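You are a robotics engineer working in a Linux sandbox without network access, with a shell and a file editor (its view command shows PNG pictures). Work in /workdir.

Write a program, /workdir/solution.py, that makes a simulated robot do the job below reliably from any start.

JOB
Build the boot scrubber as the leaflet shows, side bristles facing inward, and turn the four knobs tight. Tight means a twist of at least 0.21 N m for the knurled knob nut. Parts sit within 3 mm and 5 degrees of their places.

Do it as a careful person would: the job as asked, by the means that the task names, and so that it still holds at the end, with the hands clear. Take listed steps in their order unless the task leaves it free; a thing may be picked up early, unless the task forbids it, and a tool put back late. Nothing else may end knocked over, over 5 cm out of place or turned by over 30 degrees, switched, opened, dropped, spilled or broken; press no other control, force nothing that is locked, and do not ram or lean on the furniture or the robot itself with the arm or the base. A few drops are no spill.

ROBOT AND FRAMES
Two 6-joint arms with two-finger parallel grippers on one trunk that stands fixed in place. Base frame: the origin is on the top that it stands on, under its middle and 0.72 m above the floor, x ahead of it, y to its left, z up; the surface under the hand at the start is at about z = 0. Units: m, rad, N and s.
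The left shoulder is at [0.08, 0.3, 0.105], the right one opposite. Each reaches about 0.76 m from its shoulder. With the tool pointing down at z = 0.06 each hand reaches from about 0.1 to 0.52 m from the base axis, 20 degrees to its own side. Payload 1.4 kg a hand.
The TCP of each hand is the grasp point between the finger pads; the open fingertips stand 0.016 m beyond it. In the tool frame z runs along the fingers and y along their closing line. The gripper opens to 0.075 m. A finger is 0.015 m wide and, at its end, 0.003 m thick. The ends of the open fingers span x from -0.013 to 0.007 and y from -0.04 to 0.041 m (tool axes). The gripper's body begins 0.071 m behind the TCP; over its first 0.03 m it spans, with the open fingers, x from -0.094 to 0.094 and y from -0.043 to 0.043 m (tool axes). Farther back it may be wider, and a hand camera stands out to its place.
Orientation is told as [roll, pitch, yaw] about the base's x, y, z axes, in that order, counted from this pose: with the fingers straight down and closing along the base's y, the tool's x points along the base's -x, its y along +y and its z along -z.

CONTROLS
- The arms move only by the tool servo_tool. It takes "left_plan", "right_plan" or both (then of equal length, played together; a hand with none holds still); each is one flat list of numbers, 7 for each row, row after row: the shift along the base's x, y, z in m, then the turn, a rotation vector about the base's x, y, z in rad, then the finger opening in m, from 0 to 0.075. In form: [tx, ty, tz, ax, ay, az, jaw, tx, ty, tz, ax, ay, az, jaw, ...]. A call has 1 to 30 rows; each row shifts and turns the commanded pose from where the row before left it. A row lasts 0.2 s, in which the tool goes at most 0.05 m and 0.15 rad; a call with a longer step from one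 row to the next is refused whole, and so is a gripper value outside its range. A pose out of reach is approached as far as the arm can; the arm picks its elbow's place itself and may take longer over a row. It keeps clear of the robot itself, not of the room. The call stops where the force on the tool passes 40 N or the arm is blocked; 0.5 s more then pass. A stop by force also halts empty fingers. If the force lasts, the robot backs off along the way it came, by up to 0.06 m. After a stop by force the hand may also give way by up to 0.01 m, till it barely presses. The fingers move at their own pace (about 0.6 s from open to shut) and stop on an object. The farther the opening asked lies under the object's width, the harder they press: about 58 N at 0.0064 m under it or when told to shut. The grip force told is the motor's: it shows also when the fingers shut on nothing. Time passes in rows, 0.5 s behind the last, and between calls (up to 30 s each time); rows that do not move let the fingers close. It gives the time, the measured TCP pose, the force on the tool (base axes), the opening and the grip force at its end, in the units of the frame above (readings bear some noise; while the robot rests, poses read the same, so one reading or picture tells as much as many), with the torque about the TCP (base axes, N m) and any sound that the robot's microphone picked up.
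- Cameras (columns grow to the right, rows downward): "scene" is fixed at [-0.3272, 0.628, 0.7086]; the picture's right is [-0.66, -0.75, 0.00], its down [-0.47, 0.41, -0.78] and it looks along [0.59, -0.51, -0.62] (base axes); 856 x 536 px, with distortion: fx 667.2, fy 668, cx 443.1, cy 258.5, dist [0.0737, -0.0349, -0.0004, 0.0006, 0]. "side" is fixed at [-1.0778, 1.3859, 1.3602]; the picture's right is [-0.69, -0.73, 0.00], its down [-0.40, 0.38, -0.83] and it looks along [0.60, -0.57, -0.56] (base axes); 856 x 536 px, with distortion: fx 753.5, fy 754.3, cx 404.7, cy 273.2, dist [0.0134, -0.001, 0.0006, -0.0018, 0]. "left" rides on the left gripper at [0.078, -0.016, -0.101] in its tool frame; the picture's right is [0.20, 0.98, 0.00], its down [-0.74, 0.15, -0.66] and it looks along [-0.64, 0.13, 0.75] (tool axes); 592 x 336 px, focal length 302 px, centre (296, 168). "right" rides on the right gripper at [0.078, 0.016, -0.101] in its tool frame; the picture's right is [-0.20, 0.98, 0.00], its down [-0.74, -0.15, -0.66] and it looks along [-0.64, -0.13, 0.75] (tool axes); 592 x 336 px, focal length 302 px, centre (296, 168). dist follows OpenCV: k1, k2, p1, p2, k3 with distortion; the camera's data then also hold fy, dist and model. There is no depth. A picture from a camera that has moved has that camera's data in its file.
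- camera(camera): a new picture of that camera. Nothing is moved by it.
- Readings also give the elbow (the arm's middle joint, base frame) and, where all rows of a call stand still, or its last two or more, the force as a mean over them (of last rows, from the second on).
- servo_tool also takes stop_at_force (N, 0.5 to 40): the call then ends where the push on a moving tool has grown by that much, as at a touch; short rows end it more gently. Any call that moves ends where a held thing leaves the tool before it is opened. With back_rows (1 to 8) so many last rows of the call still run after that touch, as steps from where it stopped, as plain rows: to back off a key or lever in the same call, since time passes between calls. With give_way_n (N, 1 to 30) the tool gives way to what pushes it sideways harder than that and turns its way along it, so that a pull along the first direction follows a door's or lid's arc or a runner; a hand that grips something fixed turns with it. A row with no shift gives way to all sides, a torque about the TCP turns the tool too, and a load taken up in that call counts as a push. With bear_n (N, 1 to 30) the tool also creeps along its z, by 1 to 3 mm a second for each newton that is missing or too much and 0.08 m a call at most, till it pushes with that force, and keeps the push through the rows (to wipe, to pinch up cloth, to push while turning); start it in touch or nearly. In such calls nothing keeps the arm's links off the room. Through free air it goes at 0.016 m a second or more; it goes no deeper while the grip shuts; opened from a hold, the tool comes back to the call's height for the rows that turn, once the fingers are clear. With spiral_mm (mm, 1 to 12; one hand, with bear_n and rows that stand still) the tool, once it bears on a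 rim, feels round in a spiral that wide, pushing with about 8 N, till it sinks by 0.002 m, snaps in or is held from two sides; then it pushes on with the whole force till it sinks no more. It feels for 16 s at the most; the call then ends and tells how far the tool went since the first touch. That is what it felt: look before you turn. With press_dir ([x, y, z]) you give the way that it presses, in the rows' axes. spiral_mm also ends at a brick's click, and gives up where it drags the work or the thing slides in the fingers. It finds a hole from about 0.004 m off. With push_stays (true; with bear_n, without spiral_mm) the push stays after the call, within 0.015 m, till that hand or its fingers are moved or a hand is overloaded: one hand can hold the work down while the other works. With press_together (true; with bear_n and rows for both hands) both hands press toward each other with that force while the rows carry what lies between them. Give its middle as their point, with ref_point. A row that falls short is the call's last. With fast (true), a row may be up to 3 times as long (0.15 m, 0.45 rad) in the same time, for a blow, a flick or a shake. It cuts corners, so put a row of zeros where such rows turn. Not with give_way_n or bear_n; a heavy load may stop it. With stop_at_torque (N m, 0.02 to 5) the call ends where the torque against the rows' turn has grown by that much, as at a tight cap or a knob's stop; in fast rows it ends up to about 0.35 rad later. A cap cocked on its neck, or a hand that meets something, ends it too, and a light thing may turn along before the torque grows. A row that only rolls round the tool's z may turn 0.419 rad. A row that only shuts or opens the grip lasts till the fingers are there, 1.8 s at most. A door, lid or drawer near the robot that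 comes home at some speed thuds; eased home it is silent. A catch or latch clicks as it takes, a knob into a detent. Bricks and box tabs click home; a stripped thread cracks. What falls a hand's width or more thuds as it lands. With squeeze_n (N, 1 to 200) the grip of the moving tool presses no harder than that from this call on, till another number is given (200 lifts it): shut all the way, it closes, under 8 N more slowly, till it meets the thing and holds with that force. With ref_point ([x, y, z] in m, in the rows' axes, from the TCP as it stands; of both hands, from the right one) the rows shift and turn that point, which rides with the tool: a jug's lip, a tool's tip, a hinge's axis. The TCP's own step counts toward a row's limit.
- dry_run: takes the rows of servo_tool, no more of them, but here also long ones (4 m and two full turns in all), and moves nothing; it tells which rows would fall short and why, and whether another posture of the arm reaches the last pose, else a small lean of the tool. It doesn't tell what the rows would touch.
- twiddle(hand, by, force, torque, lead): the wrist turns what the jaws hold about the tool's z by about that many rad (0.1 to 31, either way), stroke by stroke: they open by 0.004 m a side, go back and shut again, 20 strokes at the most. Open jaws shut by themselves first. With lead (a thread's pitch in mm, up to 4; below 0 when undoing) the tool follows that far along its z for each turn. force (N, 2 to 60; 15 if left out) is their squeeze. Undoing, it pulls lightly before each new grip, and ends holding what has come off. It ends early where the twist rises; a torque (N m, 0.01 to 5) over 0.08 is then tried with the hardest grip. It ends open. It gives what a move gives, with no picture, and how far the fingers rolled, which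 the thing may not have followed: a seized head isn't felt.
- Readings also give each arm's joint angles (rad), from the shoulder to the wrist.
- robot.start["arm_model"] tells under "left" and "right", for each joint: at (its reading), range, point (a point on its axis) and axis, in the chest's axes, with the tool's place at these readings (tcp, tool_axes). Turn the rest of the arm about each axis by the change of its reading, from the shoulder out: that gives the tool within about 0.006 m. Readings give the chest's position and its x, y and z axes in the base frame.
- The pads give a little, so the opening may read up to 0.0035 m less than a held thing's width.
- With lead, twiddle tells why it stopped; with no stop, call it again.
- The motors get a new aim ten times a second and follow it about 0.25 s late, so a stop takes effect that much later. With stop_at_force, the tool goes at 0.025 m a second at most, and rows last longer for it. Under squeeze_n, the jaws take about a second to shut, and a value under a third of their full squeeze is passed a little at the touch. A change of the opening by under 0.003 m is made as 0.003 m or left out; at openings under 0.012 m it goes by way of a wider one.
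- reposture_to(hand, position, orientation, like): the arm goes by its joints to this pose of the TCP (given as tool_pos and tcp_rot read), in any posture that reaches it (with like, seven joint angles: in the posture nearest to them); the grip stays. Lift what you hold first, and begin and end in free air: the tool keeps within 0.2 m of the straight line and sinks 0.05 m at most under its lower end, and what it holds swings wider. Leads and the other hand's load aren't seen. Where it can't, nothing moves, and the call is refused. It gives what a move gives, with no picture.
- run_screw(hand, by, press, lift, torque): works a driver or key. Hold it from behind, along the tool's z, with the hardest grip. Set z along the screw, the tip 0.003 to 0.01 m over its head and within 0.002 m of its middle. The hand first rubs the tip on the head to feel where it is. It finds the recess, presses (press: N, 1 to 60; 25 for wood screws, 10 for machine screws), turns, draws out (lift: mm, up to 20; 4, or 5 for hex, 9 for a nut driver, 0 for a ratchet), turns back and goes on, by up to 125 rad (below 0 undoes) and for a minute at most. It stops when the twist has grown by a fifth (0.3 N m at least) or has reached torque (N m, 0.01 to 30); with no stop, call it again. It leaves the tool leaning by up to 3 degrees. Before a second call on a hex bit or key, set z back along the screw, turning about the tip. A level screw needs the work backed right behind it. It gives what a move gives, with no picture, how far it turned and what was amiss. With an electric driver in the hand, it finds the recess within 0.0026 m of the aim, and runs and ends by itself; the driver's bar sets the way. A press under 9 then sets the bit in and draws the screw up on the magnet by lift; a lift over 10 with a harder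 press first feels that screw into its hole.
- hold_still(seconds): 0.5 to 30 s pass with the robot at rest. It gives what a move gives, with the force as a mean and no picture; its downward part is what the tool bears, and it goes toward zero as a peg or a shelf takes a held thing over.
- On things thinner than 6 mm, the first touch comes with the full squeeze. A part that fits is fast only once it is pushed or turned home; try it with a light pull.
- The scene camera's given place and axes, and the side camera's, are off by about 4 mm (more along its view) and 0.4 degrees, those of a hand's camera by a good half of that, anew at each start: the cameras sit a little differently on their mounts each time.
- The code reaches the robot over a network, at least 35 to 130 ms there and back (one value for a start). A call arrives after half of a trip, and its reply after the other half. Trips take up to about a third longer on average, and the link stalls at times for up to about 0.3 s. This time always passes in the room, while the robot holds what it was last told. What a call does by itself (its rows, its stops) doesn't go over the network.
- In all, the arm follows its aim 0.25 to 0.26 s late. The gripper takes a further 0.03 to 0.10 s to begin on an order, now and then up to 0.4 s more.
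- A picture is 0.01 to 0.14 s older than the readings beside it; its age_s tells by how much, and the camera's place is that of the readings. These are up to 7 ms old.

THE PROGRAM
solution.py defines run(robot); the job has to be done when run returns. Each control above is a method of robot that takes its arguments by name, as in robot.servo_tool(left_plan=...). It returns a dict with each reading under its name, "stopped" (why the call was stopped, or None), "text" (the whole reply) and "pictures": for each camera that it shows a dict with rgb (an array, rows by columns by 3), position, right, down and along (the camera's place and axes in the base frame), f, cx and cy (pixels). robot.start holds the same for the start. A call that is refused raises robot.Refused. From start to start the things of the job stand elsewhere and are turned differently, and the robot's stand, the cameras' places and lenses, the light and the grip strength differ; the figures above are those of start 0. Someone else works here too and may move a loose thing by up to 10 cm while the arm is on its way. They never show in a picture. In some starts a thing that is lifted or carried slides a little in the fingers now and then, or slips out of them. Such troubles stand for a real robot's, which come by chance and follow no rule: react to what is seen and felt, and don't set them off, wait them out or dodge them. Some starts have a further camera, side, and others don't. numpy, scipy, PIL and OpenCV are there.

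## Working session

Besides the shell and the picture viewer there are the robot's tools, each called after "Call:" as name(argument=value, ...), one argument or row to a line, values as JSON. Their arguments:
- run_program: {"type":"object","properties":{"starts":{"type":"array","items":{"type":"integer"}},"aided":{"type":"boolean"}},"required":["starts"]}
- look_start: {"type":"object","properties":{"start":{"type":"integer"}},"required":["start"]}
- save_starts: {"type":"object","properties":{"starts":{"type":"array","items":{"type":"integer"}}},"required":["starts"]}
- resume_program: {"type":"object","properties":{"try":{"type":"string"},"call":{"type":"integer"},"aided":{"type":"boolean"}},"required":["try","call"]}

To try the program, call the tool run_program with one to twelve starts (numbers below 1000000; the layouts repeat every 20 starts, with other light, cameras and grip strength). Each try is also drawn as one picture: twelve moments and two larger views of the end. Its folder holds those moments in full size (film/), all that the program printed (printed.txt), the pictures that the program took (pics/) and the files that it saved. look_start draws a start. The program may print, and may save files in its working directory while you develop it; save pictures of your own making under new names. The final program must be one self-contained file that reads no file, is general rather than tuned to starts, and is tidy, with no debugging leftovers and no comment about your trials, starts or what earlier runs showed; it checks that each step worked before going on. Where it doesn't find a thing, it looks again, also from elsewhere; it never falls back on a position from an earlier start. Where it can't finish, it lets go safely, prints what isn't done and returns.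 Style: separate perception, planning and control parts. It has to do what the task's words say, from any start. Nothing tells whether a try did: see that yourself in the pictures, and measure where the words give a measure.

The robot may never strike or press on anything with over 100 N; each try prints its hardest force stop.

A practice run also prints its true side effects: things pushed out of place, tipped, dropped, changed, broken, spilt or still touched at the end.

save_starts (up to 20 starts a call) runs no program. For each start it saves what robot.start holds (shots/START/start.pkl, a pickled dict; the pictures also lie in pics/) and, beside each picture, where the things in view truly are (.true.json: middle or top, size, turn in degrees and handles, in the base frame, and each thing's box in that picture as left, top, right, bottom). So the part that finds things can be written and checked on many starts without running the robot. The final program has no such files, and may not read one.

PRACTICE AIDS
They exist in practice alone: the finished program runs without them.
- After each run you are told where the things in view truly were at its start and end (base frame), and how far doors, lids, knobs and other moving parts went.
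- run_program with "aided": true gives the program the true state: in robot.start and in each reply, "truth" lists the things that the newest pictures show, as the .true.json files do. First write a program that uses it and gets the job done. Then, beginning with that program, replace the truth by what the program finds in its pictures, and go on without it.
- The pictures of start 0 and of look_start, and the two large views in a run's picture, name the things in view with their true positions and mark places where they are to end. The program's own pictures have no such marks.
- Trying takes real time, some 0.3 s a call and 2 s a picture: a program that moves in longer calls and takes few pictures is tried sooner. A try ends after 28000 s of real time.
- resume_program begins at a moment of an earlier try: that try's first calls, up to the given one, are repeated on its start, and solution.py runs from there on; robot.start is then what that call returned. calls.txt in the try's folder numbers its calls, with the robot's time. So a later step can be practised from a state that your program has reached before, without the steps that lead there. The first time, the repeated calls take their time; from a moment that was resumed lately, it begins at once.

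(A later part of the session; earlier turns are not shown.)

Call:
run_program(
  starts=[20,21,22,23,24,25,26,28,30,32,35,36],
)

```text
start 20: the program ran to its end; ended at 2085 s after 1177 calls; force stops 0; side effects: none; picture: runs/018_start20/film.png
truly, at the start (base frame, m): scrubber base middle [0.325, 0.058, 0.064], turned -90.0 degrees; red sole brush middle [0.28, 0.233, 0.029], turned -90.0 degrees; red sole brush middle [0.28, 0.301, 0.029], turned -90.0 degrees; red sole brush middle [0.28, 0.369, 0.029], turned -90.0 degrees; scraper bar middle [0.28, 0.434, 0.023], turned 0.0 degrees; scraper bar middle [0.28, 0.49, 0.023], turned 0.0 degrees; spacer sleeve middle [0.509, 0.372, 0.009], turned 93.0 degrees; spacer sleeve middle [0.507, 0.333, 0.009], turned -98.0 degrees; spacer sleeve middle [0.416, 0.376, 0.021], turned 26.0 degrees; spacer sleeve middle [0.457, 0.503, 0.021], turned -119.0 degrees; blue side brush middle [0.28, -0.124, 0.025], turned -90.0 degrees; blue side brush middle [0.28, -0.204, 0.025], turned 90.0 degrees; yellow side brush middle [0.28, -0.284, 0.025], turned -90.0 degrees; yellow side brush middle [0.28, -0.364, 0.025], turned 90.0 degrees; knurled knob nut middle [0.445, -0.132, 0.022], turned -90.0 degrees; knurled knob nut middle [0.445, -0.202, 0.022], turned -90.0 degrees
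truly, at the end (base frame, m): scrubber base middle [0.325, 0.058, 0.064], turned -90.0 degrees; red sole brush middle [0.325, 0.008, 0.03], turned -90.0 degrees; red sole brush middle [0.325, 0.108, 0.03], turned -90.0 degrees; red sole brush middle [0.324, 0.058, 0.03], turned -90.0 degrees; scraper bar middle [0.24, 0.059, 0.04], turned -90.0 degrees; scraper bar middle [0.41, 0.059, 0.04], turned -90.0 degrees; spacer sleeve middle [0.24, -0.042, 0.042], turned -172.0 degrees; spacer sleeve middle [0.41, -0.042, 0.042], turned 155.0 degrees; spacer sleeve middle [0.24, 0.159, 0.042], turned -3.0 degrees; spacer sleeve middle [0.41, 0.158, 0.041], turned -162.0 degrees; blue side brush middle [0.324, 0.145, 0.07], turned -90.0 degrees; blue side brush middle [0.324, -0.028, 0.07], turned 90.0 degrees; yellow side brush middle [0.325, 0.145, 0.102], turned -90.0 degrees; yellow side brush middle [0.326, -0.029, 0.102], turned 90.0 degrees; knurled knob nut middle [0.24, 0.158, 0.131], turned 2.0 degrees; knurled knob nut middle [0.24, -0.042, 0.131], turned 45.0 degrees
the left arm was stopped: stopped in row 5 (left hand): the held thing left the tool; the commanded pose is now the measured one; trying again
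the red sole brush isn't down on its seat; trying again
not where it was seen: sleeve; trying again
no way was found to take a sleeve to its seat; trying again
the yellow side brush isn't down on its seat; trying again
The boot scrubber is built, and its four knobs are tight.

start 21: the program ran to its end; ended at 2259 s after 1203 calls; force stops 0; side effects: none; picture: runs/018_start21/film.png
truly, at the start (base frame, m): scrubber base middle [0.325, 0.058, 0.064], turned -90.0 degrees; red sole brush middle [0.28, 0.233, 0.029], turned -90.0 degrees; red sole brush middle [0.28, 0.301, 0.029], turned -90.0 degrees; red sole brush middle [0.28, 0.369, 0.029], turned -90.0 degrees; scraper bar middle [0.28, 0.434, 0.023], turned 0.0 degrees; scraper bar middle [0.28, 0.49, 0.023], turned 0.0 degrees; spacer sleeve middle [0.426, 0.47, 0.021], turned 81.0 degrees; spacer sleeve middle [0.475, 0.304, 0.021], turned 105.0 degrees; spacer sleeve middle [0.417, 0.325, 0.021], turned 88.0 degrees; spacer sleeve middle [0.462, 0.46, 0.021], turned 11.0 degrees; blue side brush middle [0.28, -0.124, 0.025], turned -90.0 degrees; blue side brush middle [0.28, -0.204, 0.025], turned 90.0 degrees; yellow side brush middle [0.28, -0.284, 0.025], turned -90.0 degrees; yellow side brush middle [0.317, -0.447, 0.021], turned -124.0 degrees; knurled knob nut middle [0.435, -0.15, 0.022], turned 15.0 degrees; knurled knob nut middle [0.445, -0.202, 0.022], turned -90.0 degrees
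truly, at the end (base frame, m): scrubber base middle [0.325, 0.058, 0.064], turned -90.0 degrees; red sole brush middle [0.324, 0.008, 0.03], turned -90.0 degrees; red sole brush middle [0.325, 0.058, 0.03], turned -90.0 degrees; red sole brush middle [0.325, 0.107, 0.03], turned -90.0 degrees; scraper bar middle [0.24, 0.058, 0.04], turned -90.0 degrees; scraper bar middle [0.41, 0.058, 0.04], turned -90.0 degrees; spacer sleeve middle [0.24, -0.043, 0.042], turned 98.0 degrees; spacer sleeve middle [0.41, 0.158, 0.042], turned 73.0 degrees; spacer sleeve middle [0.24, 0.158, 0.042], turned 71.0 degrees; spacer sleeve middle [0.41, -0.043, 0.042], turned -71.0 degrees; blue side brush middle [0.325, 0.144, 0.07], turned -90.0 degrees; blue side brush middle [0.325, -0.028, 0.07], turned 90.0 degrees; yellow side brush middle [0.326, 0.143, 0.102], turned -90.0 degrees; yellow side brush middle [0.326, -0.028, 0.102], turned 90.0 degrees; knurled knob nut middle [0.24, 0.158, 0.132], turned 57.0 degrees; knurled knob nut middle [0.41, -0.042, 0.132], turned -154.0 degrees
not where it was seen: knob; trying again
the fingers didn't get round the knob; trying again
the fingers didn't get round the knob; trying again
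not where it was seen: knob; trying again
not where it was seen: knob; trying again
not where it was seen: knob; trying again
not where it was seen: knob; trying again
no way was found to take a knob to its seat; trying again
not where it was seen: knob; trying again
Giving up: no further knob was found. Not done: 1 x knob to fit, 4 x knob to turn tight.

start 22: the program ran to its end; ended at 1927 s after 1087 calls; force stops 0; side effects: none; picture: runs/018_start22/film.png
truly, at the start (base frame, m): scrubber base middle [0.325, 0.058, 0.064], turned -90.0 degrees; red sole brush middle [0.28, 0.233, 0.029], turned -90.0 degrees; red sole brush middle [0.28, 0.301, 0.029], turned -90.0 degrees; red sole brush middle [0.28, 0.369, 0.029], turned -90.0 degrees; scraper bar middle [0.28, 0.434, 0.023], turned 0.0 degrees; scraper bar middle [0.239, 0.494, 0.023], turned 171.0 degrees; spacer sleeve middle [0.445, 0.243, 0.021], turned -90.0 degrees; spacer sleeve middle [0.477, 0.43, 0.021], turned -166.0 degrees; spacer sleeve middle [0.445, 0.482, 0.021], turned 34.0 degrees; spacer sleeve middle [0.417, 0.389, 0.021], turned 116.0 degrees; blue side brush middle [0.28, -0.124, 0.025], turned -90.0 degrees; blue side brush middle [0.28, -0.204, 0.025], turned 90.0 degrees; yellow side brush middle [0.28, -0.284, 0.025], turned -90.0 degrees; yellow side brush middle [0.28, -0.364, 0.025], turned 90.0 degrees; knurled knob nut middle [0.423, -0.119, 0.022], turned 163.0 degrees; knurled knob nut middle [0.445, -0.202, 0.022], turned -90.0 degrees
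truly, at the end (base frame, m): scrubber base middle [0.325, 0.058, 0.064], turned -90.0 degrees; red sole brush middle [0.325, 0.108, 0.03], turned -90.0 degrees; red sole brush middle [0.324, 0.057, 0.03], turned -90.0 degrees; red sole brush middle [0.325, 0.008, 0.03], turned -90.0 degrees; scraper bar middle [0.411, 0.059, 0.04], turned -90.0 degrees; scraper bar middle [0.24, 0.057, 0.04], turned 90.0 degrees; spacer sleeve middle [0.41, -0.043, 0.042], turned -135.0 degrees; spacer sleeve middle [0.41, 0.158, 0.042], turned 164.0 degrees; spacer sleeve middle [0.24, -0.042, 0.042], turned 85.0 degrees; spacer sleeve middle [0.241, 0.158, 0.042], turned 26.0 degrees; blue side brush middle [0.326, 0.144, 0.07], turned -90.0 degrees; blue side brush middle [0.324, -0.028, 0.07], turned 90.0 degrees; yellow side brush middle [0.325, 0.144, 0.102], turned -90.0 degrees; yellow side brush middle [0.324, -0.028, 0.102], turned 90.0 degrees; knurled knob nut middle [0.41, 0.158, 0.131], turned 17.0 degrees; knurled knob nut middle [0.24, -0.042, 0.131], turned -8.0 degrees
not where it was seen: knob; trying again
The boot scrubber is built, and its four knobs are tight.

start 23: the program ran to its end; ended at 1929 s after 1007 calls; force stops 0; side effects: none; picture: runs/018_start23/film.png
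truly, at the start (base frame, m): scrubber base middle [0.325, 0.058, 0.064], turned -90.0 degrees; red sole brush middle [0.28, 0.233, 0.029], turned -90.0 degrees; red sole brush middle [0.28, 0.301, 0.029], turned -90.0 degrees; red sole brush middle [0.28, 0.369, 0.029], turned -90.0 degrees; scraper bar middle [0.28, 0.434, 0.023], turned 0.0 degrees; scraper bar middle [0.28, 0.49, 0.023], turned 0.0 degrees; spacer sleeve middle [0.411, 0.313, 0.021], turned 9.0 degrees; spacer sleeve middle [0.462, 0.486, 0.021], turned -3.0 degrees; spacer sleeve middle [0.485, 0.338, 0.021], turned 168.0 degrees; spacer sleeve middle [0.416, 0.253, 0.021], turned -20.0 degrees; blue side brush middle [0.28, -0.124, 0.025], turned -90.0 degrees; blue side brush middle [0.28, -0.204, 0.025], turned 90.0 degrees; yellow side brush middle [0.28, -0.284, 0.025], turned -90.0 degrees; yellow side brush middle [0.28, -0.364, 0.025], turned 90.0 degrees; knurled knob nut middle [0.452, -0.104, 0.022], turned 147.0 degrees; knurled knob nut middle [0.445, -0.202, 0.022], turned -90.0 degrees
truly, at the end (base frame, m): scrubber base middle [0.325, 0.058, 0.064], turned -90.0 degrees; red sole brush middle [0.325, 0.108, 0.03], turned -90.0 degrees; red sole brush middle [0.324, 0.008, 0.03], turned -90.0 degrees; red sole brush middle [0.324, 0.058, 0.03], turned -90.0 degrees; scraper bar middle [0.24, 0.058, 0.04], turned -90.0 degrees; scraper bar middle [0.409, 0.059, 0.04], turned -90.0 degrees; spacer sleeve middle [0.24, 0.158, 0.042], turned -19.0 degrees; spacer sleeve middle [0.409, 0.158, 0.042], turned -78.0 degrees; spacer sleeve middle [0.41, -0.042, 0.042], turned -109.0 degrees; spacer sleeve middle [0.24, -0.042, 0.042], turned 56.0 degrees; blue side brush middle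 [0.324, 0.144, 0.07], turned -90.0 degrees; blue side brush middle [0.325, -0.029, 0.07], turned 90.0 degrees; yellow side brush middle [0.325, 0.145, 0.102], turned -90.0 degrees; yellow side brush middle [0.325, -0.029, 0.102], turned 90.0 degrees; knurled knob nut middle [0.41, 0.158, 0.131], turned -26.0 degrees; knurled knob nut middle [0.24, 0.158, 0.13], turned -148.0 degrees
the left arm was stopped: stopped in row 5 (left hand): the held thing left the tool; the commanded pose is now the measured one; trying again
the base isn't where it was; trying again
the base isn't where it was; trying again
The boot scrubber is built, and its four knobs are tight.
the left arm was stopped: out of reach; trying again

start 24: the program ran to its end; ended at 1539 s after 802 calls; force stops 0; side effects: none; picture: runs/018_start24/film.png
truly, at the start (base frame, m): scrubber base middle [0.325, 0.058, 0.064], turned -90.0 degrees; red sole brush middle [0.28, 0.233, 0.029], turned -90.0 degrees; red sole brush middle [0.28, 0.301, 0.029], turned -90.0 degrees; red sole brush middle [0.28, 0.369, 0.029], turned -90.0 degrees; scraper bar middle [0.28, 0.434, 0.023], turned 0.0 degrees; scraper bar middle [0.189, 0.526, 0.022], turned 162.0 degrees; spacer sleeve middle [0.487, 0.302, 0.021], turned 155.0 degrees; spacer sleeve middle [0.338, 0.512, 0.021], turned 159.0 degrees; spacer sleeve middle [0.437, 0.471, 0.021], turned 135.0 degrees; spacer sleeve middle [0.511, 0.477, 0.009], turned -88.0 degrees; blue side brush middle [0.28, -0.124, 0.025], turned -90.0 degrees; blue side brush middle [0.28, -0.204, 0.025], turned 90.0 degrees; yellow side brush middle [0.28, -0.284, 0.025], turned -90.0 degrees; yellow side brush middle [0.212, -0.472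, 0.016], turned -85.0 degrees; knurled knob nut middle [0.43, -0.152, 0.022], turned 166.0 degrees; knurled knob nut middle [0.445, -0.202, 0.022], turned -90.0 degrees
truly, at the end (base frame, m): scrubber base middle [0.325, 0.058, 0.064], turned -90.0 degrees; red sole brush middle [0.325, 0.108, 0.03], turned -90.0 degrees; red sole brush middle [0.325, 0.008, 0.03], turned -90.0 degrees; red sole brush middle [0.326, 0.057, 0.03], turned -90.0 degrees; scraper bar middle [0.239, 0.059, 0.04], turned -90.0 degrees; scraper bar middle [0.41, 0.059, 0.04], turned 90.0 degrees; spacer sleeve middle [0.41, 0.158, 0.042], turned 143.0 degrees; spacer sleeve middle [0.24, 0.157, 0.042], turned 65.0 degrees; spacer sleeve middle [0.24, -0.042, 0.042], turned 94.0 degrees; spacer sleeve middle [0.41, -0.042, 0.042], turned 172.0 degrees; blue side brush middle [0.325, 0.144, 0.07], turned -90.0 degrees; blue side brush middle [0.325, -0.028, 0.07], turned 90.0 degrees; yellow side brush middle [-0.013, -0.112, 0.016], turned 114.0 degrees; yellow side brush middle [0.325, -0.027, 0.102], turned 90.0 degrees; knurled knob nut middle [0.43, -0.152, 0.022], turned 166.0 degrees; knurled knob nut middle [0.445, -0.202, 0.022], turned -90.0 degrees
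the red sole brush isn't down on its seat; trying again
not where it was seen: yellow side brush; trying again
no way was found to take a yellow side brush to its seat; trying again
no way was found to take a yellow side brush to its seat; trying again
no way was found to take a yellow side brush to its seat; trying again
Giving up: no further yellow side brush was found. Not done: 1 x yellow side brush to fit, 4 x knob to fit, 4 x knob to turn tight.

start 25: the program ran to its end; ended at 1942 s after 1065 calls; force stops 0; side effects: none; picture: runs/018_start25/film.png
truly, at the start (base frame, m): scrubber base middle [0.325, 0.058, 0.064], turned -90.0 degrees; red sole brush middle [0.28, 0.233, 0.029], turned -90.0 degrees; red sole brush middle [0.28, 0.301, 0.029], turned -90.0 degrees; red sole brush middle [0.28, 0.369, 0.029], turned -90.0 degrees; scraper bar middle [0.28, 0.434, 0.023], turned 0.0 degrees; scraper bar middle [0.28, 0.49, 0.023], turned 0.0 degrees; spacer sleeve middle [0.419, 0.266, 0.021], turned 1.0 degrees; spacer sleeve middle [0.445, 0.303, 0.021], turned -90.0 degrees; spacer sleeve middle [0.47, 0.484, 0.021], turned -43.0 degrees; spacer sleeve middle [0.45, 0.405, 0.021], turned 129.0 degrees; blue side brush middle [0.28, -0.124, 0.025], turned -90.0 degrees; blue side brush middle [0.258, -0.199, 0.025], turned -95.0 degrees; yellow side brush middle [0.28, -0.284, 0.025], turned -90.0 degrees; yellow side brush middle [0.37, -0.432, 0.023], turned -3.0 degrees; knurled knob nut middle [0.445, -0.132, 0.022], turned -90.0 degrees; knurled knob nut middle [0.44, -0.191, 0.022], turned 176.0 degrees
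truly, at the end (base frame, m): scrubber base middle [0.325, 0.058, 0.064], turned -90.0 degrees; red sole brush middle [0.325, 0.108, 0.03], turned -90.0 degrees; red sole brush middle [0.325, 0.008, 0.03], turned -90.0 degrees; red sole brush middle [0.325, 0.057, 0.03], turned -90.0 degrees; scraper bar middle [0.239, 0.059, 0.04], turned -90.0 degrees; scraper bar middle [0.41, 0.058, 0.04], turned -90.0 degrees; spacer sleeve middle [0.41, -0.042, 0.042], turned 106.0 degrees; spacer sleeve middle [0.24, -0.042, 0.042], turned 17.0 degrees; spacer sleeve middle [0.24, 0.158, 0.042], turned -71.0 degrees; spacer sleeve middle [0.41, 0.158, 0.042], turned 100.0 degrees; blue side brush middle [0.325, 0.144, 0.07], turned -90.0 degrees; blue side brush middle [0.325, -0.027, 0.07], turned 90.0 degrees; yellow side brush middle [0.325, 0.144, 0.102], turned -90.0 degrees; yellow side brush middle [0.324, -0.028, 0.102], turned 90.0 degrees; knurled knob nut middle [0.41, 0.158, 0.131], turned -55.0 degrees; knurled knob nut middle [0.24, -0.042, 0.131], turned -161.0 degrees
not where it was seen: red sole brush; trying again
the base isn't where it was; trying again
the base isn't where it was; trying again
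The boot scrubber is built, and its four knobs are tight.

start 26: the program ran to its end; ended at 1004 s after 561 calls; force stops 0; side effects: none; picture: runs/018_start26/film.png
truly, at the start (base frame, m): scrubber base middle [0.325, 0.058, 0.064], turned -90.0 degrees; red sole brush middle [0.28, 0.233, 0.029], turned -90.0 degrees; red sole brush middle [0.28, 0.301, 0.029], turned -90.0 degrees; red sole brush middle [0.28, 0.369, 0.029], turned -90.0 degrees; scraper bar middle [0.264, 0.42, 0.023], turned 3.0 degrees; scraper bar middle [0.415, 0.482, 0.023], turned 5.0 degrees; spacer sleeve middle [0.458, 0.244, 0.021], turned -45.0 degrees; spacer sleeve middle [0.479, 0.323, 0.021], turned -35.0 degrees; spacer sleeve middle [0.471, 0.426, 0.021], turned 179.0 degrees; spacer sleeve middle [0.224, 0.49, 0.021], turned -167.0 degrees; blue side brush middle [0.28, -0.124, 0.025], turned -90.0 degrees; blue side brush middle [0.28, -0.204, 0.025], turned 90.0 degrees; yellow side brush middle [0.28, -0.284, 0.025], turned -90.0 degrees; yellow side brush middle [0.247, -0.431, 0.019], turned -96.0 degrees; knurled knob nut middle [0.437, -0.106, 0.022], turned 58.0 degrees; knurled knob nut middle [0.445, -0.202, 0.022], turned -90.0 degrees
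truly, at the end (base frame, m): scrubber base middle [0.325, 0.058, 0.064], turned -90.0 degrees; red sole brush middle [0.325, 0.109, 0.03], turned -90.0 degrees; red sole brush middle [0.325, 0.058, 0.03], turned -90.0 degrees; red sole brush middle [0.326, 0.008, 0.03], turned -90.0 degrees; scraper bar middle [0.24, 0.058, 0.04], turned -90.0 degrees; scraper bar middle [0.41, 0.059, 0.04], turned -90.0 degrees; spacer sleeve middle [0.24, -0.042, 0.042], turned 40.0 degrees; spacer sleeve middle [0.41, 0.158, 0.042], turned 153.0 degrees; spacer sleeve middle [0.24, 0.157, 0.042], turned 117.0 degrees; blue side brush middle [0.325, 0.144, 0.07], turned -90.0 degrees; blue side brush middle [0.325, -0.028, 0.07], turned 90.0 degrees; yellow side brush middle [-0.042, -0.171, 0.016], turned 113.0 degrees; yellow side brush middle [0.324, -0.027, 0.102], turned 90.0 degrees; knurled knob nut middle [0.438, -0.105, 0.022], turned 58.0 degrees; knurled knob nut middle [0.445, -0.202, 0.022], turned -90.0 degrees; knurled knob nut middle [0.416, -0.257, 0.022], turned 18.0 degrees
not where it was seen: yellow side brush; trying again
Giving up: no further yellow side brush was found. Not done: 1 x yellow side brush to fit, 4 x knob to fit, 4 x knob to turn tight.

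start 28: the program ran to its end; ended at 1439 s after 846 calls; force stops 0; side effects: none; picture: runs/018_start28/film.png
truly, at the start (base frame, m): scrubber base middle [0.325, 0.058, 0.064], turned -90.0 degrees; red sole brush middle [0.28, 0.233, 0.029], turned -90.0 degrees; red sole brush middle [0.28, 0.301, 0.029], turned -90.0 degrees; red sole brush middle [0.28, 0.369, 0.029], turned -90.0 degrees; scraper bar middle [0.28, 0.434, 0.023], turned 0.0 degrees; scraper bar middle [0.181, 0.505, 0.023], turned 167.0 degrees; spacer sleeve middle [0.479, 0.445, 0.021], turned 49.0 degrees; spacer sleeve middle [0.489, 0.395, 0.021], turned 77.0 degrees; spacer sleeve middle [0.483, 0.316, 0.021], turned 1.0 degrees; spacer sleeve middle [0.517, 0.513, 0.009], turned 103.0 degrees; blue side brush middle [0.28, -0.124, 0.025], turned -90.0 degrees; blue side brush middle [0.28, -0.204, 0.025], turned 90.0 degrees; yellow side brush middle [0.28, -0.284, 0.025], turned -90.0 degrees; yellow side brush middle [0.261, -0.433, 0.023], turned -29.0 degrees; knurled knob nut middle [0.445, -0.132, 0.022], turned -90.0 degrees; knurled knob nut middle [0.445, -0.202, 0.022], turned -90.0 degrees
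truly, at the end (base frame, m): scrubber base middle [0.325, 0.058, 0.064], turned -90.0 degrees; red sole brush middle [0.325, 0.108, 0.03], turned -90.0 degrees; red sole brush middle [0.325, 0.058, 0.03], turned -90.0 degrees; red sole brush middle [0.324, 0.008, 0.03], turned -90.0 degrees; scraper bar middle [0.41, 0.059, 0.04], turned -90.0 degrees; scraper bar middle [0.24, 0.059, 0.04], turned 90.0 degrees; spacer sleeve middle [0.24, 0.158, 0.042], turned 20.0 degrees; spacer sleeve middle [0.41, 0.158, 0.042], turned 46.0 degrees; spacer sleeve middle [0.24, -0.042, 0.042], turned -112.0 degrees; spacer sleeve middle [0.41, -0.042, 0.042], turned -142.0 degrees; blue side brush middle [0.324, 0.144, 0.07], turned -90.0 degrees; blue side brush middle [0.325, -0.028, 0.07], turned 90.0 degrees; yellow side brush middle [0.325, 0.143, 0.102], turned -90.0 degrees; yellow side brush middle [0.326, -0.027, 0.102], turned 90.0 degrees; knurled knob nut middle [0.24, 0.158, 0.132], turned -97.0 degrees; knurled knob nut middle [0.24, -0.042, 0.132], turned -105.0 degrees
the red sole brush isn't down on its seat; trying again
not where it was seen: sleeve; trying again
not where it was seen: knob; trying again
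the base isn't where it was; trying again
the base isn't where it was; trying again
the base isn't where it was; trying again
the base isn't where it was; trying again
the base isn't where it was; trying again
the fingers didn't get hold of the knob; trying again
the right arm was stopped: out of reach; trying again
the right arm was stopped: out of reach; trying again
the right arm was stopped: out of reach; trying again
the right arm was stopped: out of reach; trying again

start 30: the program ran to its end; ended at 1821 s after 1048 calls; force stops 0; side effects: none; picture: runs/018_start30/film.png
truly, at the start (base frame, m): scrubber base middle [0.325, 0.058, 0.064], turned -90.0 degrees; red sole brush middle [0.28, 0.233, 0.029], turned -90.0 degrees; red sole brush middle [0.28, 0.301, 0.029], turned -90.0 degrees; red sole brush middle [0.28, 0.369, 0.029], turned -90.0 degrees; scraper bar middle [0.262, 0.431, 0.023], turned -175.0 degrees; scraper bar middle [0.28, 0.49, 0.023], turned 0.0 degrees; spacer sleeve middle [0.482, 0.314, 0.021], turned -14.0 degrees; spacer sleeve middle [0.464, 0.492, 0.021], turned -13.0 degrees; spacer sleeve middle [0.418, 0.326, 0.021], turned 44.0 degrees; spacer sleeve middle [0.449, 0.219, 0.021], turned 65.0 degrees; blue side brush middle [0.28, -0.124, 0.025], turned -90.0 degrees; blue side brush middle [0.28, -0.204, 0.025], turned 90.0 degrees; yellow side brush middle [0.28, -0.284, 0.025], turned -90.0 degrees; yellow side brush middle [0.28, -0.364, 0.025], turned 90.0 degrees; knurled knob nut middle [0.442, -0.117, 0.022], turned 169.0 degrees; knurled knob nut middle [0.445, -0.202, 0.022], turned -90.0 degrees
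truly, at the end (base frame, m): scrubber base middle [0.325, 0.058, 0.064], turned -90.0 degrees; red sole brush middle [0.325, 0.109, 0.03], turned -90.0 degrees; red sole brush middle [0.325, 0.058, 0.03], turned -90.0 degrees; red sole brush middle [0.324, 0.007, 0.03], turned -90.0 degrees; scraper bar middle [0.41, 0.058, 0.04], turned 90.0 degrees; scraper bar middle [0.239, 0.057, 0.04], turned -90.0 degrees; spacer sleeve middle [0.24, -0.042, 0.042], turned 77.0 degrees; spacer sleeve middle [0.41, 0.158, 0.042], turned 147.0 degrees; spacer sleeve middle [0.41, -0.042, 0.042], turned -12.0 degrees; blue side brush middle [0.325, 0.144, 0.07], turned -90.0 degrees; blue side brush middle [0.324, -0.027, 0.07], turned 90.0 degrees; yellow side brush middle [0.326, 0.144, 0.102], turned -90.0 degrees; yellow side brush middle [0.325, -0.028, 0.102], turned 90.0 degrees; knurled knob nut middle [0.41, 0.158, 0.131], turned -50.0 degrees; knurled knob nut middle [0.41, -0.042, 0.131], turned -45.0 degrees; knurled knob nut middle [0.24, -0.042, 0.131], turned 87.0 degrees
The boot scrubber is built, and its four knobs are tight.

start 32: the program ran to its end; ended at 459 s after 227 calls; force stops 0; side effects: none; picture: runs/018_start32/film.png
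truly, at the start (base frame, m): scrubber base middle [0.325, 0.058, 0.064], turned -90.0 degrees; red sole brush middle [0.279, 0.232, 0.029], turned -90.0 degrees; red sole brush middle [0.279, 0.3, 0.029], turned -90.0 degrees; red sole brush middle [0.28, 0.368, 0.029], turned -90.0 degrees; scraper bar middle [0.28, 0.433, 0.023], turned 0.0 degrees; scraper bar middle [0.246, 0.525, 0.021], turned 176.0 degrees; spacer sleeve middle [0.483, 0.416, 0.021], turned 66.0 degrees; spacer sleeve middle [0.483, 0.312, 0.021], turned 60.0 degrees; spacer sleeve middle [0.459, 0.244, 0.021], turned -130.0 degrees; spacer sleeve middle [0.433, 0.468, 0.021], turned 41.0 degrees; blue side brush middle [0.277, -0.125, 0.025], turned -90.0 degrees; blue side brush middle [0.276, -0.205, 0.025], turned 90.0 degrees; yellow side brush middle [0.276, -0.285, 0.025], turned -90.0 degrees; yellow side brush middle [0.235, -0.421, 0.023], turned -55.0 degrees; knurled knob nut middle [0.45, -0.158, 0.022], turned -90.0 degrees; knurled knob nut middle [0.441, -0.204, 0.022], turned -90.0 degrees
truly, at the end (base frame, m): scrubber base middle [0.325, 0.058, 0.064], turned -90.0 degrees; red sole brush middle [0.325, 0.109, 0.03], turned -90.0 degrees; red sole brush middle [0.324, 0.008, 0.03], turned -90.0 degrees; red sole brush middle [0.325, 0.059, 0.03], turned -90.0 degrees; scraper bar middle [0.24, 0.059, 0.04], turned -90.0 degrees; scraper bar middle [0.246, 0.525, 0.021], turned 176.0 degrees; spacer sleeve middle [0.483, 0.416, 0.021], turned 66.0 degrees; spacer sleeve middle [0.483, 0.312, 0.021], turned 60.0 degrees; spacer sleeve middle [0.459, 0.244, 0.021], turned -130.0 degrees; spacer sleeve middle [0.433, 0.468, 0.021], turned 41.0 degrees; blue side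 brush middle [0.277, -0.125, 0.025], turned -90.0 degrees; blue side brush middle [0.276, -0.205, 0.025], turned 90.0 degrees; yellow side brush middle [0.276, -0.285, 0.025], turned -90.0 degrees; yellow side brush middle [0.235, -0.421, 0.023], turned -55.0 degrees; knurled knob nut middle [0.45, -0.158, 0.022], turned -90.0 degrees; knurled knob nut middle [0.441, -0.204, 0.022], turned -90.0 degrees
no way was found to take a scraper bar to its seat; trying again
no way was found to take a scraper bar to its seat; trying again
no way was found to take a scraper bar to its seat; trying again
Giving up: no way was found to take a scraper bar to its seat. Not done: 1 x scraper bar to fit, 4 x sleeve to fit, 2 x blue side brush to fit, 2 x yellow side brush to fit, 4 x knob to fit, 4 x knob to turn tight.

start 35: the program ran to its end; ended at 581 s after 289 calls; force stops 0; side effects: none; picture: runs/018_start35/film.png
truly, at the start (base frame, m): scrubber base middle [0.325, 0.058, 0.064], turned -90.0 degrees; red sole brush middle [0.268, 0.228, 0.029], turned -89.0 degrees; red sole brush middle [0.268, 0.296, 0.029], turned -89.0 degrees; red sole brush middle [0.267, 0.364, 0.029], turned -89.0 degrees; scraper bar middle [0.266, 0.429, 0.023], turned 1.0 degrees; scraper bar middle [0.217, 0.548, 0.007], turned 2.0 degrees; spacer sleeve middle [0.425, 0.26, 0.021], turned 160.0 degrees; spacer sleeve middle [0.505, 0.462, 0.009], turned -90.0 degrees; spacer sleeve middle [0.413, 0.333, 0.021], turned -94.0 degrees; spacer sleeve middle [0.435, 0.51, 0.021], turned -169.0 degrees; blue side brush middle [0.272, -0.129, 0.025], turned -89.0 degrees; blue side brush middle [0.273, -0.209, 0.025], turned 91.0 degrees; yellow side brush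 middle [0.274, -0.289, 0.025], turned -89.0 degrees; yellow side brush middle [0.216, -0.454, 0.019], turned -77.0 degrees; knurled knob nut middle [0.434, -0.109, 0.022], turned 10.0 degrees; knurled knob nut middle [0.438, -0.205, 0.022], turned -89.0 degrees
truly, at the end (base frame, m): scrubber base middle [0.325, 0.058, 0.064], turned -90.0 degrees; red sole brush middle [0.324, 0.109, 0.03], turned -90.0 degrees; red sole brush middle [0.324, 0.008, 0.03], turned -90.0 degrees; red sole brush middle [0.324, 0.058, 0.03], turned -90.0 degrees; scraper bar middle [0.24, 0.058, 0.04], turned -90.0 degrees; scraper bar middle [0.217, 0.548, 0.007], turned 2.0 degrees; spacer sleeve middle [0.425, 0.26, 0.021], turned 160.0 degrees; spacer sleeve middle [0.505, 0.462, 0.009], turned -90.0 degrees; spacer sleeve middle [0.413, 0.333, 0.021], turned -94.0 degrees; spacer sleeve middle [0.435, 0.51, 0.021], turned -169.0 degrees; blue side brush middle [0.272, -0.129, 0.025], turned -89.0 degrees; blue side brush middle [0.273, -0.209, 0.025], turned 91.0 degrees; yellow side brush middle [0.274, -0.289, 0.025], turned -89.0 degrees; yellow side brush middle [0.216, -0.454, 0.019], turned -77.0 degrees; knurled knob nut middle [0.434, -0.109, 0.022], turned 10.0 degrees; knurled knob nut middle [0.438, -0.205, 0.022], turned -89.0 degrees
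not where it was seen: red sole brush; trying again
not where it was seen: scraper bar; trying again
no way was found to take a scraper bar to its seat; trying again
no way was found to take a scraper bar to its seat; trying again
no way was found to take a scraper bar to its seat; trying again
Giving up: no way was found to take a scraper bar to its seat. Not done: 1 x scraper bar to fit, 4 x sleeve to fit, 2 x blue side brush to fit, 2 x yellow side brush to fit, 4 x knob to fit, 4 x knob to turn tight.

start 36: the program ran to its end; ended at 1969 s after 1156 calls; force stops 0; side effects: none; picture: runs/018_start36/film.png
truly, at the start (base frame, m): scrubber base middle [0.375, 0.058, 0.064], turned -90.0 degrees; red sole brush middle [0.33, 0.233, 0.029], turned -90.0 degrees; red sole brush middle [0.33, 0.301, 0.029], turned -90.0 degrees; red sole brush middle [0.33, 0.369, 0.029], turned -90.0 degrees; scraper bar middle [0.33, 0.434, 0.023], turned 0.0 degrees; scraper bar middle [0.33, 0.49, 0.023], turned 0.0 degrees; spacer sleeve middle [0.495, 0.243, 0.021], turned -90.0 degrees; spacer sleeve middle [0.526, 0.465, 0.021], turned -115.0 degrees; spacer sleeve middle [0.469, 0.323, 0.021], turned 144.0 degrees; spacer sleeve middle [0.533, 0.315, 0.021], turned -2.0 degrees; blue side brush middle [0.33, -0.124, 0.025], turned -90.0 degrees; blue side brush middle [0.33, -0.204, 0.025], turned 90.0 degrees; yellow side brush middle [0.33, -0.284, 0.025], turned -90.0 degrees; yellow side brush middle [0.33, -0.364, 0.025], turned 90.0 degrees; knurled knob nut middle [0.487, -0.106, 0.022], turned -54.0 degrees; knurled knob nut middle [0.494, -0.18, 0.022], turned -75.0 degrees
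truly, at the end (base frame, m): scrubber base middle [0.375, 0.058, 0.064], turned -90.0 degrees; red sole brush middle [0.375, 0.058, 0.03], turned -90.0 degrees; red sole brush middle [0.375, 0.109, 0.03], turned -90.0 degrees; red sole brush middle [0.375, 0.008, 0.03], turned -90.0 degrees; scraper bar middle [0.29, 0.058, 0.04], turned -90.0 degrees; scraper bar middle [0.46, 0.059, 0.04], turned -90.0 degrees; spacer sleeve middle [0.46, -0.042, 0.041], turned -117.0 degrees; spacer sleeve middle [0.29, -0.042, 0.041], turned -144.0 degrees; spacer sleeve middle [0.29, 0.158, 0.042], turned 128.0 degrees; spacer sleeve middle [0.46, 0.158, 0.043], turned -18.0 degrees; blue side brush middle [0.375, 0.144, 0.07], turned -90.0 degrees; blue side brush middle [0.375, -0.028, 0.069], turned 90.0 degrees; yellow side brush middle [0.375, 0.144, 0.102], turned -90.0 degrees; yellow side brush middle [0.375, -0.028, 0.101], turned 90.0 degrees; knurled knob nut middle [0.46, 0.158, 0.131], turned -35.0 degrees; knurled knob nut middle [0.29, 0.158, 0.131], turned 0.0 degrees
not where it was seen: red sole brush; trying again
the red sole brush isn't down on its seat; trying again
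the scraper bar can't be brought anywhere as it is held; trying again
The boot scrubber is built, and its four knobs are tight.
```

```bash
cd /workdir; cp -r src src_018; cat dev/nt.sh; grep -h -i "crack\|thud\|click" runs/018_*/notes.txt | cut -c1-200 | sed 's/^\[[^]]*\]//' | sort | uniq -c | sort -rn | head; grep -n "stroke\|knob \|turn \|lean\|TIGHT" runs/018_start30/notes.txt | tail -75 | cut -c1-190
```

```text
#!/bin/bash
# nt.sh RUN [pattern to drop]: compact notes
for d in /workdir/runs/$1*; do echo "== $d"; grep -v "travel\|checkpoint\|  load\|   base\|  line\|  lower\|confirm\|skip\| down \|shut\|sight\|\] cal\|guess${2:+\\|$2}" $d/notes.txt | sed 's/^\[ *\([0-9]*\)[^]]*\]/\1/' | tr -s ' ' | cut -c1-${W:-170}; done
771:[ 950 1706.2  133]   lean 0.24 lag [-0.4  0.1  1.9] yaw -130.9 [ 1.6 -0.2 -0.2] [-0.24, 0.05, -0.26, -0.34, 0.15, -0.31]
772:[ 951 1707.0  133]   lean 0.26 lag [-0.5  0.2  1.9] yaw -132.8 [ 0.7 -0.7  0.1] [-0.16, -0.11, -0.14, -0.12, 0.15, -0.33]
773:[ 952 1707.8  133]   lean 0.26 lag [-0.2 -0.1  1.8] yaw -134.7 [5.3 1.7 3. ] [-0.51, -0.87, -1.87, -1.28, 0.16, -0.33]
774:[ 953 1708.5  133]   lean 0.3 lag [-0.3 -0.   1.9] yaw -136.4 [ 1.  -1.4  0.7] [-0.44, -0.36, -0.29, -0.11, 0.16, -0.35]
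775:[ 954 1709.3  133]   lean 0.22 lag [-0.3 -0.   2.1] yaw -137.8 [ 0.1  0.  -0.2] [0.19, 0.11, 0.07, 0.01, -0.07, -0.2]
776:[ 955 1710.1  133]   lean 0.33 lag [-0.4  0.1  2. ] yaw -139.9 [ 0.8 -2.8  1.2] [-0.86, -0.51, -0.14, 0.19, 0.03, -0.27]
777:[ 956 1711.1  133]   lean 0.31 lag [-0.4  0.   1.9] yaw -141.4 [ 0.9 -0.2  0.9] [0.01, -0.42, -0.48, -0.27, -0.11, -0.27]
778:[ 957 1711.9  133]   lean 0.28 lag [-0.3  0.1  2.1] yaw -142.7 [ 0.6 -0.8  0.6] [-0.15, -0.24, -0.18, -0.03, 0.04, -0.29]
779:[ 958 1712.6  133]   lean 0.43 lag [-0.5  0.1  2.3] yaw -144.2 [-1.  -2.3 -0.4] [-0.12, 0.11, 0.6, 0.57, -0.1, -0.37]
780:[ 958 1712.6  133] turn 2 stopped in row 16 (right hand): the torque grew by the amoun 62 twist -0.06 off [-0.3  0.9 -2. ] [-1.  -2.3 -0.4] tight
781:[ 960 1715.0  133] TIGHTENED 300 True
784:[ 961 1718.4  134] stroke left [231.6 158.  117.4] 4 -278 240
787:[ 963 1721.4  134] knob 0.98 48 counted 117.4 miss [-0.   0.1  0.2]
789:[ 966 1725.1  134]   lean -0.02 lag [0. 0. 0.] yaw -97.9 [ 0.5 -0.3 -0.1] [-0.0, -0.08, -0.22, -0.26, 0.06, -0.0]
790:[ 967 1726.0  134]   lean 0.44 lag [0.1 0.1 3. ] yaw -98.5 [-3.3 -1.1  0.2] [0.25, -0.15, 0.44, 0.56, -0.4, 0.3]
791:[ 967 1726.0  134] turn 0 stopped in row 3 (left hand): the torque grew by the amount  1 twist -0.02 off [ 0.3  0.3 -0.2] [-3.3 -1.1  0.2] tight
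792:[ 969 1728.1  134] TIGHTENED 1 True
794:[ 969 1728.1  134] stroke left [401.6 159.  118. ] 5 -300 165
798:[ 972 1731.6  134] knob 0.82 47 counted 118.0 miss [-0.4  0.1  0.1]
800:[ 976 1736.5  134]   lean -0.12 lag [0. 0. 0.] yaw -123.1 [-1.   0.9 -0.4] [-0.05, -0.25, 0.02, -0.03, 0.09, -0.12]
801:[ 977 1737.4  134]   lean 0.33 lag [-0.1  0.   3. ] yaw -124.3 [ 5.1 -2.   3.7] [-0.37, -0.64, -1.64, -0.94, -0.01, 0.48]
802:[ 978 1738.2  134]   lean 0.49 lag [-0.1  0.   3.6] yaw -125.1 [ 2.9 -2.4  3.6] [-0.08, -0.87, -1.41, -0.66, -0.29, 0.62]
803:[ 978 1738.2  134] turn 0 stopped in row 3 (left hand): the torque grew by the amount  5 twist -0.12 off [-0.   0.2 -0.8] [ 2.9 -2.4  3.6] tight
804:[ 980 1740.3  134] TIGHTENED 5 True
808:[ 982 1744.2  135] stroke right [232.9 -42.  118.2] 5 -217 180
811:[ 984 1750.3  135] knob 0.85 51 counted 118.2 miss [ 0.  -0.4  0.6]
813:[ 987 1755.8  135]   lean -0.0 lag [0. 0. 0.] yaw -47.9 [-0.5 -0.5  0.2] [0.04, -0.08, 0.11, 0.18, -0.0, 0.03]
814:[ 988 1756.7  135]   lean 0.17 lag [ 0. -0.  2.] yaw -49.4 [ 0.8 -0.1  1.5] [-0.06, -0.79, -0.82, -0.45, 0.17, -0.27]
815:[ 989 1757.5  135]   lean 0.33 lag [ 0.  -0.1  2.3] yaw -51.5 [1.7 0.6 1.2] [-0.0, -0.46, -0.79, -0.53, 0.13, -0.43]
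816:[ 990 1758.2  135]   lean 0.34 lag [-0.   0.   2.4] yaw -52.8 [-0.6 -1.1  0.9] [0.3, -0.64, -0.28, -0.02, 0.06, -0.35]
817:[ 991 1759.0  135]   lean 0.24 lag [-0.  -0.   2.4] yaw -54.1 [1.2 1.3 0.4] [0.16, -0.26, -0.7, -0.64, 0.12, -0.35]
818:[ 992 1759.8  135]   lean 0.28 lag [-0.2 -0.   2.4] yaw -56.1 [ 0.   0.  -0.4] [0.28, -0.05, -0.07, -0.17, -0.02, -0.31]
819:[ 993 1760.5  135]   lean 0.3 lag [-0.1 -0.   2.4] yaw -57.8 [1.4 1.  0.2] [0.12, -0.0, -0.41, -0.4, 0.11, -0.37]
820:[ 994 1761.3  135]   lean 0.28 lag [-0.2 -0.1  2.4] yaw -59.3 [1.2 0.6 0.6] [0.08, -0.39, -0.67, -0.55, 0.15, -0.39]
821:[ 995 1762.1  135]   lean 0.3 lag [-0.2 -0.   2.7] yaw -60.7 [ 0.3 -0.2  1. ] [0.19, -0.58, -0.54, -0.29, 0.14, -0.37]
822:[ 996 1762.8  135]   lean 0.34 lag [-0.1 -0.   2.6] yaw -62.3 [3.4 2.5 2.3] [-0.1, -0.17, -1.12, -0.64, 0.06, -0.42]
823:[ 997 1763.6  135]   lean 0.38 lag [-0.1 -0.1  2.6] yaw -63.6 [2.5 1.2 1.3] [-0.06, 0.03, -0.55, -0.28, 0.03, -0.4]
824:[ 998 1764.4  135]   lean 0.44 lag [ 0.1 -0.1  2.7] yaw -64.6 [ 1.  -0.8 -0.9] [0.04, 0.53, 0.53, 0.3, -0.07, -0.38]
825:[ 998 1764.4  135] turn 0 stopped in row 5 (right hand): the torque grew by the amount 27 twist -0.0 off [ 0.9  0.5 -1.1] [ 1.  -0.8 -0.9] tight
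826:[1000 1766.5  135] TIGHTENED 27 True
828:[1000 1766.5  135] stroke right [402.9 -40.9 118.1] 6 -262 120
832:[1003 1770.2  136] knob 0.68 40 counted 118.1 miss [-0.4 -0.3  0.1]
834:[1007 1775.3  137]   lean -0.08 lag [0. 0. 0.] yaw -83.2 [-2.3 -0.9  0. ] [0.2, -0.35, 0.2, 0.33, -0.13, 0.08]
835:[1008 1776.2  137]   lean 0.29 lag [ 0.3 -0.1  1.5] yaw -85.6 [4.9 0.8 1.8] [-0.7, -0.18, -0.99, -0.78, 0.12, -0.3]
836:[1009 1777.0  137]   lean 0.19 lag [ 0.5 -0.2  1.8] yaw -86.9 [1.8 1.  1.8] [0.08, -0.59, -0.83, -0.49, -0.06, -0.22]
837:[1010 1777.8  137]   lean 0.25 lag [ 0.3 -0.1  2.2] yaw -88.8 [-1.9 -1.1 -0.1] [0.35, -0.19, 0.3, 0.39, -0.0, -0.22]
838:[1011 1778.5  137]   lean 0.31 lag [ 0.4 -0.2  2.2] yaw -90.7 [-5.3 -3.7  0.4] [0.39, -0.45, 1.1, 1.5, -0.1, -0.07]
839:[1012 1779.3  137]   lean 0.28 lag [ 0.3 -0.1  2.6] yaw -91.8 [ 0.3 -0.3  1.2] [0.1, -0.69, -0.56, -0.26, 0.08, -0.37]
840:[1013 1780.0  137]   lean 0.4 lag [ 0.2 -0.3  2. ] yaw -94.0 [3.6 1.7 2.6] [0.06, -0.67, -1.28, -0.81, -0.18, -0.39]
841:[1014 1780.8  137]   lean 0.25 lag [ 0.2 -0.1  2.5] yaw -94.6 [-0.9 -1.3  0.1] [0.03, -0.27, 0.08, 0.17, 0.1, -0.27]
842:[1015 1781.5  137]   lean 0.32 lag [ 0.2 -0.1  2.6] yaw -96.3 [-3.3 -1.3 -0.4] [0.72, -0.07, 0.7, 0.75, -0.2, -0.2]
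843:[1016 1782.3  137]   lean 0.35 lag [ 0.2 -0.2  2.7] yaw -97.6 [-4.8 -4.1 -0.8] [0.16, 0.06, 1.44, 1.5, 0.03, -0.16]
844:[1017 1783.3  137]   lean 0.31 lag [ 0.3 -0.3  2.4] yaw -99.1 [-4.7 -3.9 -0.2] [0.17, -0.35, 1.06, 1.26, -0.02, -0.18]
845:[1018 1784.0  137]   lean 0.43 lag [ 0.  -0.3  2.6] yaw -100.3 [-0.8 -2.  -0.1] [-0.06, -0.08, 0.33, 0.38, 0.09, -0.39]
846:[1018 1784.0  137] turn 0 stopped in row 3 (right hand): the torque grew by the amount 18 twist -0.08 off [-0.5  0.6 -1.7] [-0.8 -2.  -0.1] tight
847:[1020 1786.3  137] TIGHTENED 18 True
850:[1021 1790.2  137] stroke left [231.6 158.  117.4] 4 -278 240
853:[1023 1793.3  137] knob 0.95 47 counted 117.4 miss [-0.  -0.2  0.2]
855:[1026 1796.9  137]   lean -0.07 lag [0. 0. 0.] yaw -98.1 [ 0.9 -0.5  0.6] [0.02, -0.03, -0.33, -0.21, -0.02, -0.02]
856:[1027 1797.8  137]   lean 0.31 lag [0.  0.2 2.8] yaw -99.2 [-1.1 -0.2 -0.4] [-0.11, 0.07, 0.32, 0.24, -0.1, 0.26]
857:[1028 1798.6  137]   lean 0.31 lag [-0.1  0.3  3. ] yaw -100.5 [ 0.6 -1.8  1.6] [-0.08, 0.02, -0.44, -0.07, -0.34, 0.37]
858:[1029 1799.3  137]   lean 0.29 lag [-0.2  0.1  3.3] yaw -101.7 [ 0.2 -1.3  0.5] [-0.09, 0.25, 0.02, 0.12, -0.34, 0.33]
859:[1030 1800.1  137]   lean 0.38 lag [0.1 0.2 3. ] yaw -103.6 [ 2.3 -1.3  2.7] [-0.5, -0.21, -1.06, -0.45, -0.2, 0.51]
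860:[1031 1801.0  137]   lean 0.31 lag [0.1 0.2 2.3] yaw -105.3 [-4.4  0.2  0.3] [0.32, -0.43, 0.58, 0.75, -0.22, 0.1]
861:[1032 1801.7  137]   lean 0.26 lag [0.1 0.  2.6] yaw -106.5 [-0.4  0.6  0.8] [-0.31, 0.06, 0.17, 0.38, -0.08, 0.25]
862:[1033 1802.5  137]   lean 0.3 lag [0.2 0.3 3.1] yaw -107.9 [-0.9 -0.2 -0.2] [-0.13, 0.1, 0.29, 0.26, -0.15, 0.27]
863:[1034 1803.3  137]   lean 0.52 lag [0.2 0.1 3.4] yaw -109.1 [-4.1  0.6  0.3] [-0.01, -0.51, 0.47, 0.64, -0.21, 0.32]
864:[1034 1803.3  137] turn 0 stopped in row 3 (left hand): the torque grew by the amount  12 twist -0.07 off [-0.   1.8 -0.6] [-4.1  0.6  0.3] tight
865:[1036 1805.4  137] TIGHTENED 12 True
867:[1036 1805.4  137] stroke left [401.6 159.  118. ] 5 -300 165
871:[1039 1808.9  138] knob 0.81 47 counted 118.0 miss [-0.3  0.1  0.2]
873:[1043 1813.7  138]   lean -0.11 lag [0. 0. 0.] yaw -121.6 [-4.3  2.3 -0.5] [-0.06, 0.35, 1.49, 1.56, 0.13, -0.39]
874:[1044 1814.6  138]   lean 0.45 lag [ 0.  -0.1  3.4] yaw -122.4 [ 2.  -2.   1.5] [-0.04, -0.14, -0.63, -0.37, -0.25, 0.52]
875:[1044 1814.6  138] turn 0 stopped in row 3 (left hand): the torque grew by the amount  2 twist -0.11 off [-0.5 -0.7  0.8] [ 2.  -2.   1.5] tight
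876:[1046 1816.8  138] TIGHTENED 2 True
```

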